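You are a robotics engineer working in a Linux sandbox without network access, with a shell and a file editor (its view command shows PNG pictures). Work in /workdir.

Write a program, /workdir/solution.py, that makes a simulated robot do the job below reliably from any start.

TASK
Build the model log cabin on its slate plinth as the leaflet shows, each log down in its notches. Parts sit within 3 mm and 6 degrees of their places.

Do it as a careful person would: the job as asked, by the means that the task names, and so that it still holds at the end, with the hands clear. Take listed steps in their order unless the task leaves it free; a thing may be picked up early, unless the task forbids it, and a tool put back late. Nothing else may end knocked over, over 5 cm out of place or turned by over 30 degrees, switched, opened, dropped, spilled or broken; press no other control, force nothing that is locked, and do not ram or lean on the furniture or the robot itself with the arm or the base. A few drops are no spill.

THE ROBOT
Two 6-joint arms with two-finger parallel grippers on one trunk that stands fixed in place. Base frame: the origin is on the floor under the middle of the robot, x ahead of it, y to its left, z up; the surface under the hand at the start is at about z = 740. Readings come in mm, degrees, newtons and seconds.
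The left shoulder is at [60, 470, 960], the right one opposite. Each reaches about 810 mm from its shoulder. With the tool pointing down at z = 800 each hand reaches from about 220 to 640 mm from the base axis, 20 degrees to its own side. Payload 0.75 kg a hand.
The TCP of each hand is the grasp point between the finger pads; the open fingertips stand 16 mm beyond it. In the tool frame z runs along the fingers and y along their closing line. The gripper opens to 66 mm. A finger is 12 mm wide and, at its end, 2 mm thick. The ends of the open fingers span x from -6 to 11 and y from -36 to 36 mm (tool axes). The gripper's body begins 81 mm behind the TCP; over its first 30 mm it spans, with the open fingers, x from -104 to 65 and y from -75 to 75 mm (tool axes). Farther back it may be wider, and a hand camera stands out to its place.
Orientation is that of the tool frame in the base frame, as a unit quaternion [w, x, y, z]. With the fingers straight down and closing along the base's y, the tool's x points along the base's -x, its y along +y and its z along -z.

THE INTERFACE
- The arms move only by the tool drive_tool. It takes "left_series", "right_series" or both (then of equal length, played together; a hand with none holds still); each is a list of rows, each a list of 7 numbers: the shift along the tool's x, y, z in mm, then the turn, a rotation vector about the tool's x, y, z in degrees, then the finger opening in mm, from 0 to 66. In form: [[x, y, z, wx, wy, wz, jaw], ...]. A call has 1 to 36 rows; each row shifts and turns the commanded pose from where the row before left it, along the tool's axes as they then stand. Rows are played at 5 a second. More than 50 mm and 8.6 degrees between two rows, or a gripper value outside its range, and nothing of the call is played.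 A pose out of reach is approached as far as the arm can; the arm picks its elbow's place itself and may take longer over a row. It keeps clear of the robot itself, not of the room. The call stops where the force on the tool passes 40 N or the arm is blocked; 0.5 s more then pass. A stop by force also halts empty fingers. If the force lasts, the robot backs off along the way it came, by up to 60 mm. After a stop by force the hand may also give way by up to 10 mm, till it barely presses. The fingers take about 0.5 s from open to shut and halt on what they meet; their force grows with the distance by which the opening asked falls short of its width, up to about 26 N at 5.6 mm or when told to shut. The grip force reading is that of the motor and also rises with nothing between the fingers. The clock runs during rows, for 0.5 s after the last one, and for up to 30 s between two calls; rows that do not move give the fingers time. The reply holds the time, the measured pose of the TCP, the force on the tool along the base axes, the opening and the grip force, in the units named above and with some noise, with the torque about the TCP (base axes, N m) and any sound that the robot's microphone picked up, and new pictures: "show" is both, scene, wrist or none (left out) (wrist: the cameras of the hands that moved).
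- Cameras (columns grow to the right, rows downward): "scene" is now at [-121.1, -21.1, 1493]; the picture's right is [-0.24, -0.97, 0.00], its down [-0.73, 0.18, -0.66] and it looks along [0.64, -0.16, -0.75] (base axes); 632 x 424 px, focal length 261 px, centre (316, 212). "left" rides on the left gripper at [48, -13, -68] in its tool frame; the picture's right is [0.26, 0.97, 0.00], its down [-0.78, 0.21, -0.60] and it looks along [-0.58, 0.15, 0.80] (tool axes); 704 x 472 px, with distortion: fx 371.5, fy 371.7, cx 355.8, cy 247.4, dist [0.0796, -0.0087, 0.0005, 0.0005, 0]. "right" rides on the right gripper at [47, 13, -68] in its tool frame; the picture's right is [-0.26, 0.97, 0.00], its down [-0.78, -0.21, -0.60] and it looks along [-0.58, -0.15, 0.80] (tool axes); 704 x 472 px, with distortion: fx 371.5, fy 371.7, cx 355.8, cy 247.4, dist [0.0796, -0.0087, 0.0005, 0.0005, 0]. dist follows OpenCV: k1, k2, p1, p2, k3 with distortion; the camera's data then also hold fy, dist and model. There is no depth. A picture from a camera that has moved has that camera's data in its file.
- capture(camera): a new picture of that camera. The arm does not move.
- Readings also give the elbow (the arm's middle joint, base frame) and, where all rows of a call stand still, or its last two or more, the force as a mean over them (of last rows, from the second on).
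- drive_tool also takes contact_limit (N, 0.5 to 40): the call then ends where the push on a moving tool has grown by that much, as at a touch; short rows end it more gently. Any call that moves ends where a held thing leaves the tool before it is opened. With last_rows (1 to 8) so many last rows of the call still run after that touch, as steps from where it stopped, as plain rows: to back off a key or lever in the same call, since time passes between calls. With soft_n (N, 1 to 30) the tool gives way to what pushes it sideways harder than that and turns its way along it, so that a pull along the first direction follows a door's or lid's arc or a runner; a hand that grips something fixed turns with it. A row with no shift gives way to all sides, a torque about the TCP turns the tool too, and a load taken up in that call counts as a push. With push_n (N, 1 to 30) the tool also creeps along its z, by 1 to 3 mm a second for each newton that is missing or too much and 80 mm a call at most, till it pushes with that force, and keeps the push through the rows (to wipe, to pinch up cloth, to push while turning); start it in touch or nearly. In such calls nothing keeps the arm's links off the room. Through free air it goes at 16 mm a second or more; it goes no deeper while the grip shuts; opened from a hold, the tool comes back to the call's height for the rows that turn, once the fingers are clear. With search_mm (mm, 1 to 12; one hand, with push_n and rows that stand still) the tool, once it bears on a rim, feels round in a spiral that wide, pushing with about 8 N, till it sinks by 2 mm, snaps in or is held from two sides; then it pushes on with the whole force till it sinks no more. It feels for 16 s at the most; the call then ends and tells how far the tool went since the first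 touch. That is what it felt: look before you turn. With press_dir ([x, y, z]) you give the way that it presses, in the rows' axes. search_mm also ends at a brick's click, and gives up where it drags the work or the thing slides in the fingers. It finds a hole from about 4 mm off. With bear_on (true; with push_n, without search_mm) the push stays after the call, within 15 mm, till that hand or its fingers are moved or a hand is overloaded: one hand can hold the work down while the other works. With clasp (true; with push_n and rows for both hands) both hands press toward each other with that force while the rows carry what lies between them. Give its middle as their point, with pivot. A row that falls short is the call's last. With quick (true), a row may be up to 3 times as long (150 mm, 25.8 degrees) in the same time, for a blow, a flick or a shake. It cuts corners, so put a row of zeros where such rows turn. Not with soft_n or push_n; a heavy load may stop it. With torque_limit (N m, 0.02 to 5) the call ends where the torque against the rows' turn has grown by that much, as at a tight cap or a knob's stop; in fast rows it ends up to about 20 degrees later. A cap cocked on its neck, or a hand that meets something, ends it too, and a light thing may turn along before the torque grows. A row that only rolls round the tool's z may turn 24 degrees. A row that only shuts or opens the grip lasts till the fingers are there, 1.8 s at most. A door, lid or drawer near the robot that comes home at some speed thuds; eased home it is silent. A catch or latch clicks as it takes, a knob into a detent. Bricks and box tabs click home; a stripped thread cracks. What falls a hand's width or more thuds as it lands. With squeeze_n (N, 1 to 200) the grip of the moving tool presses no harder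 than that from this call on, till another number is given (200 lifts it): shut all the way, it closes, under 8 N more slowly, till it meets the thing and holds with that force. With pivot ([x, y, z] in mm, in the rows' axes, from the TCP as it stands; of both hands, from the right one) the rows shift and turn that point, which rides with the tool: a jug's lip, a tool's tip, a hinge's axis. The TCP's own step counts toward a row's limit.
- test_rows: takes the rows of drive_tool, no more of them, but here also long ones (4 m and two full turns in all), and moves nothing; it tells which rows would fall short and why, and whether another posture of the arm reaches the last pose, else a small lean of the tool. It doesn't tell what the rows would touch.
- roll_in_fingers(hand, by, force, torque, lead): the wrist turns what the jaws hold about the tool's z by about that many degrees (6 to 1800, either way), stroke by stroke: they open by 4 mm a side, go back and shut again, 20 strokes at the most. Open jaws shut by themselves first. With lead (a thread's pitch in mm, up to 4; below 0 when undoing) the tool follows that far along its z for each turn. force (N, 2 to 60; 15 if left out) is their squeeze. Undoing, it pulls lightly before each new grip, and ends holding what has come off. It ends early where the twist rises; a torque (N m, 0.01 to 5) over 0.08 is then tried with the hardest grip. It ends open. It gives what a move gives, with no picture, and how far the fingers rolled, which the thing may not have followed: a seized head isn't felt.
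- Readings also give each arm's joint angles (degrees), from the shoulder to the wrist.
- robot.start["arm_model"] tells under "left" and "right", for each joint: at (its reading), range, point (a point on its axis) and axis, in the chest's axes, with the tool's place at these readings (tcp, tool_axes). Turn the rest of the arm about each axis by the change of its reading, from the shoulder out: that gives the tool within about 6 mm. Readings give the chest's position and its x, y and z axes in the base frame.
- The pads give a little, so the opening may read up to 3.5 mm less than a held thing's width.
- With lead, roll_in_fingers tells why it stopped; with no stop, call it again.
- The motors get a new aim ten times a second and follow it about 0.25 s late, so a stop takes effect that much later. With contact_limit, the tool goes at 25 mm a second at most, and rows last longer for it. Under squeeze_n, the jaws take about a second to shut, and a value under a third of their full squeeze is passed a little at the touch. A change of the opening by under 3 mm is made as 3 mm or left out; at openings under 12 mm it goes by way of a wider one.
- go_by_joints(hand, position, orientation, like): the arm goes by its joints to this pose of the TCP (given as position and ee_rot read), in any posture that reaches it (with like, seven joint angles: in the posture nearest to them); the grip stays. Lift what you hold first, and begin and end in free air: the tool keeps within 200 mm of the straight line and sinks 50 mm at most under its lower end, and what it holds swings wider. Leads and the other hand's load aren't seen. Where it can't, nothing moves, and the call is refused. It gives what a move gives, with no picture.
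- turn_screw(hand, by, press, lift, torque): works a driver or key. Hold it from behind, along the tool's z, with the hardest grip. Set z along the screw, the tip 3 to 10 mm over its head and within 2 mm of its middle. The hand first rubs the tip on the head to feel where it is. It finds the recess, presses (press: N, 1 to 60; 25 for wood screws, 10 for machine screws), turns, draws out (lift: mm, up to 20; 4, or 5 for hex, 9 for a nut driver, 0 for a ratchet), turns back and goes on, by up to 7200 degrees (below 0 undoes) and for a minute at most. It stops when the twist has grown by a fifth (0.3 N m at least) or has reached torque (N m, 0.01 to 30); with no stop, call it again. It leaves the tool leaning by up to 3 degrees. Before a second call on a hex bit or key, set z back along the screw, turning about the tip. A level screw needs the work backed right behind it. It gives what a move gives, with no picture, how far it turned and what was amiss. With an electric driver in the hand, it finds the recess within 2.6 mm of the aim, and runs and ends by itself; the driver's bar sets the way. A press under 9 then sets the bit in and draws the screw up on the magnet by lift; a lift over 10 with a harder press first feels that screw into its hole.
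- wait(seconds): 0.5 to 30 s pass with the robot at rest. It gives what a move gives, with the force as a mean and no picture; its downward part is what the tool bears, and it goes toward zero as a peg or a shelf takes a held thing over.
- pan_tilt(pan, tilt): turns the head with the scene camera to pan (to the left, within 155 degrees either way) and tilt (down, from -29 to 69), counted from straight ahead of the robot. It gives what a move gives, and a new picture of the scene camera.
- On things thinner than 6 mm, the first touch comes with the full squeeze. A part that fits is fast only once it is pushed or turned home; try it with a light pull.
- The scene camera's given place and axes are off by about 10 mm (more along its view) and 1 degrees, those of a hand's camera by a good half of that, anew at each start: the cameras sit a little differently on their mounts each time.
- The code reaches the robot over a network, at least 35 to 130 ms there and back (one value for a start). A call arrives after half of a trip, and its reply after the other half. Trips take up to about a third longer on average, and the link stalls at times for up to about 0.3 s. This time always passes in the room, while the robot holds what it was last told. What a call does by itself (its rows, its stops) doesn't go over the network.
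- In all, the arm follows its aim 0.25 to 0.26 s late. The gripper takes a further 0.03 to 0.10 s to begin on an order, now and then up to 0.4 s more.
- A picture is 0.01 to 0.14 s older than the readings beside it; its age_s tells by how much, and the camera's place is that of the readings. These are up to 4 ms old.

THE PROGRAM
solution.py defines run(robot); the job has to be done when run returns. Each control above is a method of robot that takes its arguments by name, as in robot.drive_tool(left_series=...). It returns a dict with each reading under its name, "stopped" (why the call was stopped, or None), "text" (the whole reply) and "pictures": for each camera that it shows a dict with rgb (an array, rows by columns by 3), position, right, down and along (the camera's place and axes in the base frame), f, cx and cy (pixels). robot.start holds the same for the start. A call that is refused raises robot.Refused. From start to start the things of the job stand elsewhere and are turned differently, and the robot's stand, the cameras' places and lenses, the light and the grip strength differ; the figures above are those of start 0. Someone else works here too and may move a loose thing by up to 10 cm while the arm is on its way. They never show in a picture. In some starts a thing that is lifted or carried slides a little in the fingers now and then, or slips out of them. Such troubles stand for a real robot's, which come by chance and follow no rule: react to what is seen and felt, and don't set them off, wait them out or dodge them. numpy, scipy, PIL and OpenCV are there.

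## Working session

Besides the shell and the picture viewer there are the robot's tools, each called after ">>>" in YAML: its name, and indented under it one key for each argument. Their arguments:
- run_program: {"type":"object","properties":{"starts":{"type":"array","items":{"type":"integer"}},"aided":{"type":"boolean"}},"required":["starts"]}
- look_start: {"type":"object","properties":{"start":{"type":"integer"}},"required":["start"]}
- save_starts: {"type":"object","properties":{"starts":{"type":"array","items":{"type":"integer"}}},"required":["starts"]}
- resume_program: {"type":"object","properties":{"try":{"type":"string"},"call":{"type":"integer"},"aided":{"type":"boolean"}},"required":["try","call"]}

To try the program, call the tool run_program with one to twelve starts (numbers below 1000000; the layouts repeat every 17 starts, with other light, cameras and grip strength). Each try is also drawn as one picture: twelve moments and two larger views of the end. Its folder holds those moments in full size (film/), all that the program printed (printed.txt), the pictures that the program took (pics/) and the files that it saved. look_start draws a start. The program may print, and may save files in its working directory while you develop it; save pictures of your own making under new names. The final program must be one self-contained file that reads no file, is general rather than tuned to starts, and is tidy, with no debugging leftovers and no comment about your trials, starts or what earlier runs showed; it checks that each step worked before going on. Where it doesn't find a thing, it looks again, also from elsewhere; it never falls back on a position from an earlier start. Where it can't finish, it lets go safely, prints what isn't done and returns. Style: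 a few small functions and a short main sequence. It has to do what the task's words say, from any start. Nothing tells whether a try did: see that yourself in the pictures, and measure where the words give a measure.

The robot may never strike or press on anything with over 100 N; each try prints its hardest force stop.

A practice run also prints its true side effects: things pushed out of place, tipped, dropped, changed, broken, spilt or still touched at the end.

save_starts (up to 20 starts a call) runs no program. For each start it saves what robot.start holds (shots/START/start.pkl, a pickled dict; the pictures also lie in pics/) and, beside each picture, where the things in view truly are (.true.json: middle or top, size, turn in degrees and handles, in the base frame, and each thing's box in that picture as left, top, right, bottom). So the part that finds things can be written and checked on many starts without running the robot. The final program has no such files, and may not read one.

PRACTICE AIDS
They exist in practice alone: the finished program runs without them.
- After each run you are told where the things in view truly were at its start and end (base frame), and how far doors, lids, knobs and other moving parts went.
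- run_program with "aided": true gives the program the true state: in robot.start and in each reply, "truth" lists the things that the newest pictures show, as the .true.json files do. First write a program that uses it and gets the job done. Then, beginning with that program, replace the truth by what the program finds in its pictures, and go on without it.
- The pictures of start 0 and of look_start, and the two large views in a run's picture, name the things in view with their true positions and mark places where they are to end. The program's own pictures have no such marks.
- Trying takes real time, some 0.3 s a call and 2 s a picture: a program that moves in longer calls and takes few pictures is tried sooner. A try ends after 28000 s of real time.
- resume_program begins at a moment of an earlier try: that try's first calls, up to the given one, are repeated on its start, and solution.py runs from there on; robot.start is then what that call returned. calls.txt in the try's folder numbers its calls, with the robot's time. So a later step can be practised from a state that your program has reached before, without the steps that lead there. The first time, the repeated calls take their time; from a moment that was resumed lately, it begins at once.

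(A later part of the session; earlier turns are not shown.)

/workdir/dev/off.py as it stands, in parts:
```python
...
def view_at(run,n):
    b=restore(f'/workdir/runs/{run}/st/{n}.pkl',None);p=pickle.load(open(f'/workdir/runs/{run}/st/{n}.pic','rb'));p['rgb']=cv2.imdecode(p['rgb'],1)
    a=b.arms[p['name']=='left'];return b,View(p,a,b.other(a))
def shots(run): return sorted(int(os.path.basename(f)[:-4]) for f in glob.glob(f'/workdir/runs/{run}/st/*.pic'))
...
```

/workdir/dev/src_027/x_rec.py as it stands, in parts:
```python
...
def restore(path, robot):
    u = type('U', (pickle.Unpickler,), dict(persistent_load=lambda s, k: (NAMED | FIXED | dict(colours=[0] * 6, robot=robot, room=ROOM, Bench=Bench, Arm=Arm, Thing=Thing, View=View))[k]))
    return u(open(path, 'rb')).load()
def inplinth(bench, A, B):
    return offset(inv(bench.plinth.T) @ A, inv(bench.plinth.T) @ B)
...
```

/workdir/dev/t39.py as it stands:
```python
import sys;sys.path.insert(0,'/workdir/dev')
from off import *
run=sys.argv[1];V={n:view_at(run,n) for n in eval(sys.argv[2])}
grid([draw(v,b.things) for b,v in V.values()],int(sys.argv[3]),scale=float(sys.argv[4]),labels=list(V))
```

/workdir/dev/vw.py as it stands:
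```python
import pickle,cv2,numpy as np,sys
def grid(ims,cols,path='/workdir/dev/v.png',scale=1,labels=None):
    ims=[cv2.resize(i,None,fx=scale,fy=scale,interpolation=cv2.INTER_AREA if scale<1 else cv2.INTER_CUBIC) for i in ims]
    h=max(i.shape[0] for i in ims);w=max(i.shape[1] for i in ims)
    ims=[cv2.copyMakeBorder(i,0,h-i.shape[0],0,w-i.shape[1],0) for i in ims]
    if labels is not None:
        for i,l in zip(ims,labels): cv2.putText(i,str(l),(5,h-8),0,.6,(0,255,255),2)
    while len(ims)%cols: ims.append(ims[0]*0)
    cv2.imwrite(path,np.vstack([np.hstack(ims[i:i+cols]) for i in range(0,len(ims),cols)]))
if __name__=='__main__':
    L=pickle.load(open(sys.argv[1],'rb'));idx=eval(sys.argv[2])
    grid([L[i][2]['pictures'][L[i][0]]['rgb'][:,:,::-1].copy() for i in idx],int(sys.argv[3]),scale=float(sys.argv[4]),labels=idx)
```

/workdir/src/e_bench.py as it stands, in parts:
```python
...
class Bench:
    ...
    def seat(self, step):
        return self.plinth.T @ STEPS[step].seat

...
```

```bash
cd /workdir/runs && sed -E 's/ +/ /g' 032_start136/out.txt | awk '/^STEP 12/{f=1} /^STEP 13/{f=0} f' | grep -vE "sides|seen" | awk '/watch/{g=1} /^STEP/{g=0} g||/^plan|route|^pass/' | cut -c1-165; grep -h "^plan.*door" 032*/out.txt 027*/out.txt| sed -E 's/ +/ /g' | cut -d']' -f2- | cut -c1-30 | tr '\n' ';'
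```

```text
plan right door [375.57 -15.7 749.3 ] cost 3.3 grip 7 jaw 49 [ 48.17 47.08 82.52 38.02 31.17 107.41] [-0.01 0.5 -0.87] cant 0
 route right 11 leeway 3.5 need 2.5 short -0.3
 watch [-51.93 46.66 64.17 -35.83 44.53 29.53] [ 25.91 -230.31 -109.2 ]
 cabin 0.83 [-0.11 -0.18 -0.11 0.05 -0.02 -0.11] [ 0.29 -1.12 0.84 0.17 -0.09 -0.1 ]
 hold 0.71 0.71 [ 0.81 0.02 0.67 -0.33 -0.08 0.47] call 1049
 aim: vs nominal [-0.89 0.02 -0.25 -0.33 -0.34 0.47] seat [0. 0. 0. 0. 0. 0.] part [-0.23 -1.63 48.21 0.04 0.35 -0.13] rise 48.3
 slack [0. 1. 0.] [-0.15 -0.53 -1.03 -0.54 0.67 0.82] [ 387.6 -206.56 860. ]
 slack [0. 1. 0.] [-0.2 -0.28 -1.03 -0.93 0.27 0.73] [ 386.73 -207.56 859.53]
 slack [0. 1. 0.] [-0.23 -0.04 -1.01 -0.66 0.19 0.61] [ 387.05 -207.66 859.65]
 slack [0. 1. 0.] [-0.26 0.22 -1.02 -0.45 0.33 0.47] [ 387.19 -207.07 859.84]
 slack [0. 1. 0.] [-0.19 0.41 -1.02 -0.41 0.48 0.69] [ 387.5 -207.07 859.44]
 slack [0. 1. 0.] [-0.2 0.4 -1.01 -0.48 0.49 0.58] [ 387.09 -207.28 857.56]
 creep 10.2 -> 20.0 owed 0.0 [ 0.07 -0.76 0. -0.35 -0.26 0.26]
 creep 7.0 -> 14.1 owed 0.0 [-0.65 -0.59 0. -0.39 0.11 0.38]
 creep 4.9 -> 7.9 owed 0.0 [ 0.32 0.15 0. -0.14 -0.2 -0.02]
 creep 3.0 -> 5.7 owed 0.0 [ 0.17 -0.41 0. 0.01 -0.29 -0.1 ]
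 creep 3.0 -> 3.2 owed 0.0 [-0.53 -0.59 0. 0. -0.13 -0.1 ]
 creep 3.0 -> 2.4 owed 2.2 [-1.56 -1.4 0. -0.21 0.16 -0.26]
 creep 2.4 -> 1.0 owed 3.2 [-1.16 -1.02 0. -0.36 0.31 -0.17]
 creep 1.0 -> -3.5 owed 0.0 [ 0.72 1.15 0. -0.1 -0.13 -0.12]
 creep 0.0 -> -3.6 owed 0.0 [ 0.72 1.26 0. 0.01 -0.13 -0.09]
 sink 1.4 -> 10.2 owed 0.0 caught 0 [ 1.26 1.96 0. 0.07 -0.23 0.17] [0. 0.] [-2.3, 0.2, 2.8]
 sink 1.4 -> 8.5 owed 0.0 caught 0 [ 1.33 1.59 0. 0.1 -0.33 0.06] [0. 0.] [-3.3, -1.7, 4.0]
 sink 1.4 -> 6.4 owed 0.0 caught 0 [ 0.47 0.38 0. -0.1 -0.15 -0.11] [0. 0.] [-1.3, -0.8, 2.9]
 sink 1.4 -> 5.6 owed 0.6 caught 0 [ 0.05 0.07 0. -0.11 -0.01 -0.11] [0. 0.] [-1.2, -1.0, 1.1]
 sink 1.4 -> 4.1 owed 0.0 caught 0 [-0.05 -0.13 0. -0.11 0.01 -0.11] [0.05 0.13] [-1.0, -0.8, 2.3]
 sink 1.4 -> 2.7 owed 0.0 caught 0 [-0.34 -0.03 0. -0.12 0.04 -0.11] [0.05 0.13] [-1.4, -0.4, 2.5]
 sink 1.4 -> 1.6 owed 0.0 caught 0 [-0.24 0.06 0. -0.14 -0.07 0. ] [0.05 0.13] [-1.9, -1.1, 2.4]
 sink 1.4 -> 0.5 owed 0.0 caught 0 [-0.32 -0.48 0. -0.29 0.08 0.09] [0.05 0.13] [-1.8, -0.3, 5.3]
 sink 1.4 -> -0.4 owed 0.0 caught 0 [-0.36 -0.68 0. -0.21 0.09 0.23] [0.05 0.13] [-2.0, -0.5, 3.9]
 sink 1.4 -> -0.4 owed 1.4 caught 0 [-1.11 -0.99 0. -0.28 0.34 -0.02] [0.05 0.13] [-2.9, -2.3, 9.4]
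 sink 1.4 -> -0.5 owed 2.7 caught 0 [-1.1 -0.98 0. -0.17 0.35 0.01] [0.05 0.13] [-2.9, -1.1, 7.9]
 SUNK -0.5 caught 1 [-1.1 -0.98 0. -0.17 0.35 0.01]
 cabin 0.81 [ 0.2 -0.45 -0.3 -0.03 0.07 0.15] [-2.08 -2.18 -0.34 0.29 -0.68 -0. ]
 hold 0.64 0.64 [-1.24 0.01 -0.66 -0.1 -1.6 0.14] call 1077
 aim: vs nominal [-2.13 0.03 -0.91 -0.44 -1.95 0.6 ] seat [0. 0. 0. 0. 0. 0.] part [-0.34 -0.19 -0.78 -1.34 0.03 0.07] rise -0.7
 slack [ 0. -1. 1.] [-0.19 -0.96 -0.41 -0.41 0.46 0.29] [ 387.79 -206.24 810.77]
 slack [ 0. -1. 0.] [-0.23 -0.83 -0.57 -0.36 0.26 0.57] [ 387.99 -206.52 813.86]
 creep 3.0 -> 3.8 owed 0.0 [-1.54 1.38 -0.8 -0.29 0.16 0.17]
 creep 3.0 -> 0.6 owed 0.0 [-1.71 1.32 -0.91 -0.23 0.13 0.41]
 creep 27.1 -> 18.3 owed 0.0 [-0.6 0.53 -0.31 -0.25 -0.11 0.14]
 creep 18.3 -> -1.3 owed 0.0 [-1.07 -0.44 -0.66 -0.24 -0.25 0.11]
INSPECT 12 door 0.67 0.74 [-0.56 -0.5 0.14 -0.32 0.01 0.14] off 0.7 rise 0.2 call 1091
 ALL 0.3 0.3 0.4 0.8 1.4 1.0 0.7 2.7 1.8 1.3 1.3 3.0 0.7 tilt [-0.09 -0.12] z 739.9
 cost 3.3 grip 7 jaw 49 [ 48.1; cost 4.1 grip 4 jaw 49 [ 52.3; cost 3.2 grip 18 jaw 49 [ 52.; cost 3.4 grip 18 jaw 49 [ 58.; cost 12.1 grip 9 jaw 49 [ 59.; cost 4.1 grip 9 jaw 49 [ 45.0; cost 3.7 grip 18 jaw 49 [ 38.; cost 4.6 grip 9 jaw 49 [ 47.8; cost 2.6 grip 7 jaw 49 [ 47.1; cost 3.9 grip 18 jaw 49 [ 48.; cost 5.0 grip 9 jaw 49 [ 49.6; cost 5.3 grip 16 jaw 49 [ 49.; cost 4.3 grip 7 jaw 40 [ 38.5; cost 4.2 grip 18 jaw 49 [ 58.; cost 3.2 grip 5 jaw 49 [ 41.7; cost 4.2 grip 7 jaw 49 [ 38.5; cost 4.0 grip 18 jaw 49 [ 55.; cost 3.6 grip 18 jaw 49 [ 55.; cost 3.6 grip 7 jaw 49 [ 55.8; cost 4.8 grip 18 jaw 49 [ 45.;
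```

```bash
cd /workdir/dev && export OMP_NUM_THREADS=1 OPENBLAS_NUM_THREADS=1 && cat > t62.py <<'E'
"""t62 run a b steps: offsets of built parts as believed at each snap"""
import sys,re;sys.path.insert(0,'/workdir/dev')
from off import *
np.set_printoptions(precision=1)
run=sys.argv[1];last=''
for n in shots(run):
    if int(sys.argv[2])<=n<=int(sys.argv[3]):
        b=restore(f'/workdir/runs/{run}/st/{n}.pkl',None)
        l=' '.join('%d:%s'%(s,inplinth(b,b.built[s].T,b.seat(s))[[0,1,2,5]]) for s in eval(sys.argv[4]) if s in b.built)
        if l!=last: print(n,re.sub(' +',' ',l))
        last=l
E
python t62.py 032_start136 1020 1100 "[4,5,7,8,9,10,11]"; grep -E "^STEP 1[23]" ../runs/032_start145/out.txt; sed -E 's/ +/ /g' ../runs/032_start145/out.txt | awk '/^STEP 12/{f=1} /^STEP 13/{f=0} f' | grep -E "route|hold|aim"; python t62.py 032_start145 980 1100 "[4,5,7,8,9,10,11]"; python t39.py 032_start136 "[1048,1049,1076,1077]" 2 1.1
```

```text
1022 4:[0.3 0.4 0.1 0.2] 5:[0.1 0.5 0. 0.2] 7:[ 0.1 -0. -0. -0.1] 8:[ 0.1 -0.1 0.1 0.4] 9:[-0.2 0.1 0.3 0.1] 10:[-0.5 -0.9 -0.3 0.1] 11:[ 0.3 -0.2 0. -0. ]
1076 4:[0.2 0.4 0.1 0.2] 5:[-0. 0.5 0. 0.2] 7:[ 0.2 0. -0. -0.2] 8:[ 0.3 -0. 0.1 0.5] 9:[-0.3 0.1 0.3 0.1] 10:[-0.5 -0.6 -0.3 0.2] 11:[ 0.2 -0.1 0. -0. ]
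1087 4:[0.2 0.4 0.1 0.2] 5:[-0. 0.4 0. 0.2] 7:[ 0.2 0. -0. -0.2] 8:[0.2 0. 0.1 0.5] 9:[-0.5 0.9 0.3 -0. ] 10:[-0.6 -0.2 -0.3 0.3] 11:[ 0.1 0.7 0. -0.3]
1096 4:[0.7 1.2 0.3 0.4] 5:[0.6 0.8 0.2 0.4] 7:[2.1 1.7 0.2 0.2] 8:[0.9 1.5 0.4 0.7] 9:[0.5 1.1 0.4 0.7] 10:[-0.6 1.2 0.1 0.5] 11:[0.3 3. 0.3 0.2]
STEP 12 door call 958 time 1275.6 cpu 139 01:27:00
STEP 13 gable call 1034 time 1368.2 cpu 143 01:28:30
 route right 17 leeway 3.7 need 2.7 short -1.0
 hold 0.64 0.65 [-0.12 -0. 0.59 -0.18 -0.78 0.21] call 990
 aim: vs nominal [-0.41 -0. 0.26 -0.18 -0.85 0.21] seat [0. 0. 0. 0. 0. 0.] part [-0.94 2.93 43.87 -0.72 0.06 -0.7 ] rise 43.9
 hold 0.67 0.67 [ 0.02 -0. 0.62 -0.1 0.21 0.04] call 1015
 aim: vs nominal [-0.38 -0. 0.88 -0.28 -0.63 0.26] seat [0. 0. 0. 0. 0. 0.] part [-0.74 0.22 -2.01 0.76 0.15 0.1 ] rise -1.9
989 4:[-0.6 0.1 -0.1 -0.5] 5:[-0.3 -0.2 0.1 -0.1] 7:[-0.9 -0. 0.1 0.1] 8:[-0.8 0.3 -0.1 0.1] 9:[-0.1 -0.2 0. -0.1] 10:[ 0. -0.5 -0.5 -0. ] 11:[-0.3 0. 0. -0.2]
1014 4:[-0.6 0.2 -0.1 -0.6] 5:[-0.4 -0.3 0.1 -0.1] 7:[-0.9 0. 0.1 0.1] 8:[-0.5 0.4 -0.1 0.2] 9:[-0.3 -0.2 0. 0.1] 10:[ 0. -0.1 -0.5 -0.1] 11:[-0.2 -0. 0. -0.2]
1029 4:[-0.6 0.1 -0.1 -0.6] 5:[-0.5 0. 0.1 -0.1] 7:[-0.7 0.2 0.1 -0.4] 8:[-0.5 0.9 -0.1 0.2] 9:[-0.2 0.5 0. 0.1] 10:[-0. 0.6 -0.5 -0. ] 11:[-0.2 0.9 0. -0.2]
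1038 4:[-0.7 0.6 0.1 -0.6] 5:[-0.5 0.9 0.3 -0.1] 7:[-1.1 1.9 0.3 -0.2] 8:[-0.7 1.6 0.2 -0. ] 9:[-0.2 1.3 0.3 -0. ] 10:[-0.2 1.7 -0.2 -0.2] 11:[-0.6 2.1 0.2 -0.2]
1087 4:[-0.7 0.5 0.1 -0.6] 5:[-0.6 0.9 0.3 -0.2] 7:[-1.1 1.9 0.3 -0.2] 8:[-0.6 1.7 0.2 0. ] 9:[-0.2 1.6 0.3 0.1] 10:[-0.2 1.4 -0.2 -0.2] 11:[-0.8 2.1 0.2 -0.2]
```

View /workdir/dev/v.png

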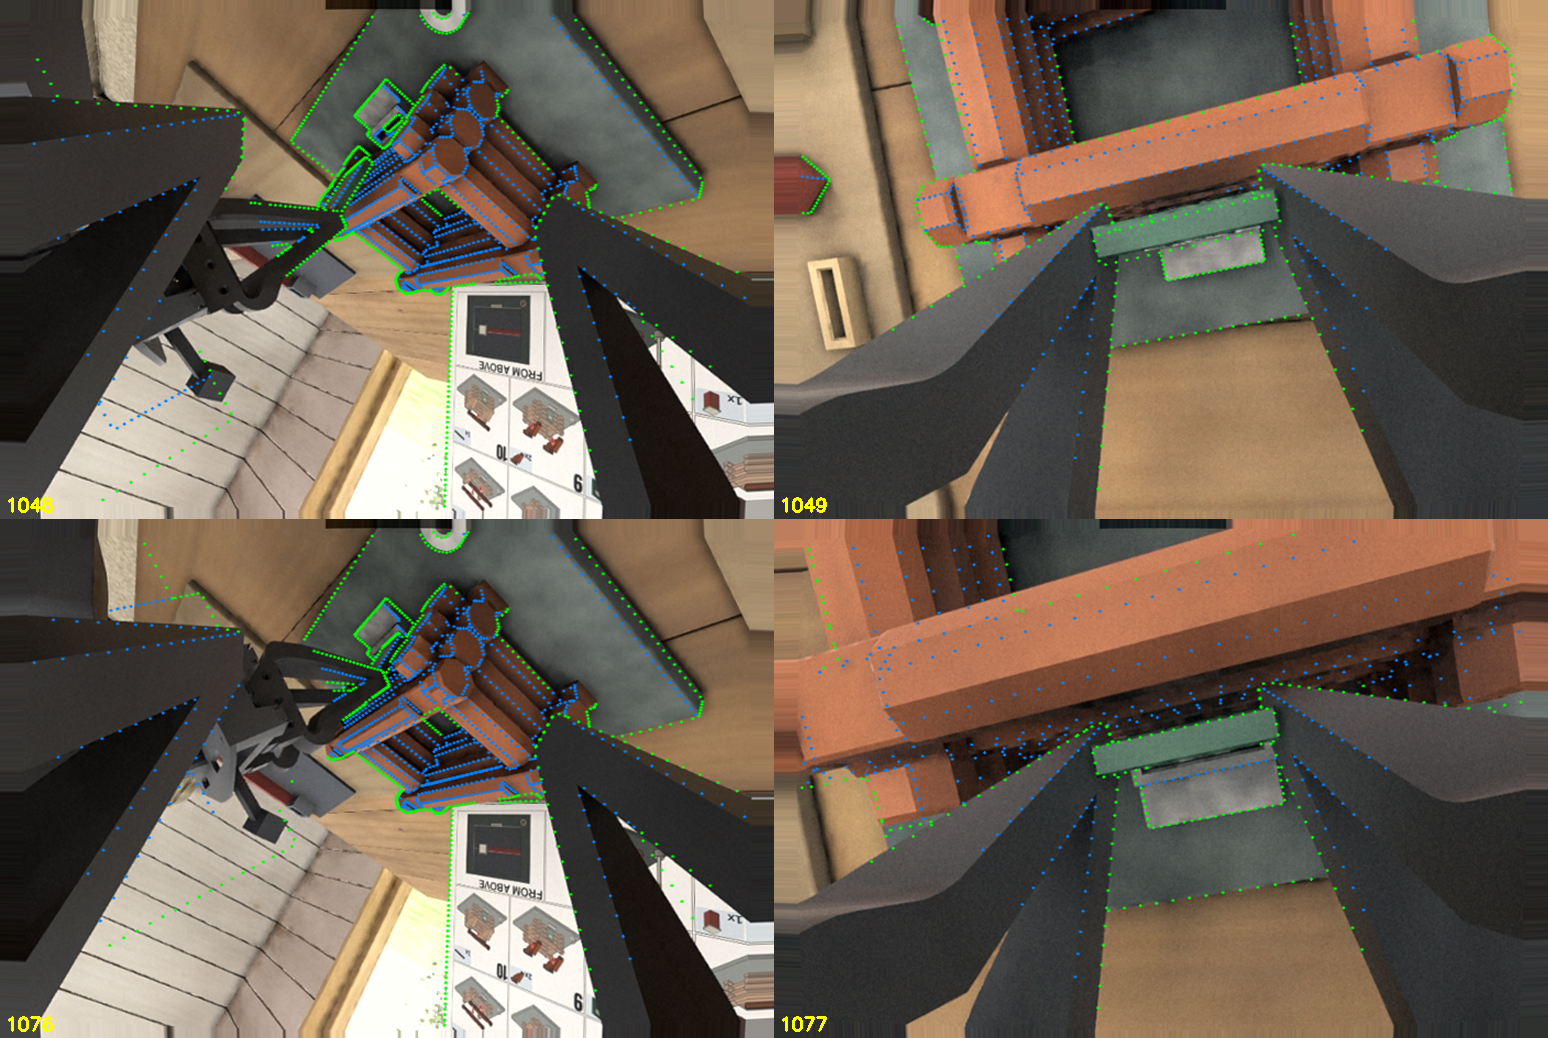

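```bash
cd /workdir && wc -l src/*.py && ls runs | tail -12
```

```text
    59 src/a_geometry.py
   211 src/b_parts.py
    16 src/build.py
   187 src/c_arm.py
   317 src/d_pictures.py
   131 src/e_bench.py
     5 src/ed.py
   238 src/f_finding.py
    96 src/g_planning.py
   218 src/h_skills.py
   145 src/i_main.py
    64 src/x_arm0.py
    34 src/x_exp4.py
    17 src/x_exp5.py
     9 src/x_exp6.py
    21 src/x_exp7.py
    33 src/x_exp8.py
     5 src/x_exp9.py
     9 src/x_fix16.py
     8 src/x_low.py
    10 src/x_near.py
    47 src/x_rec.py
     6 src/x_survey.py
  1886 total
031_start143
031_start145
031_start156
032_start136
032_start143
032_start145
032_start156
032_start23
032_start27
032_start29
032_start32
032_start33
```

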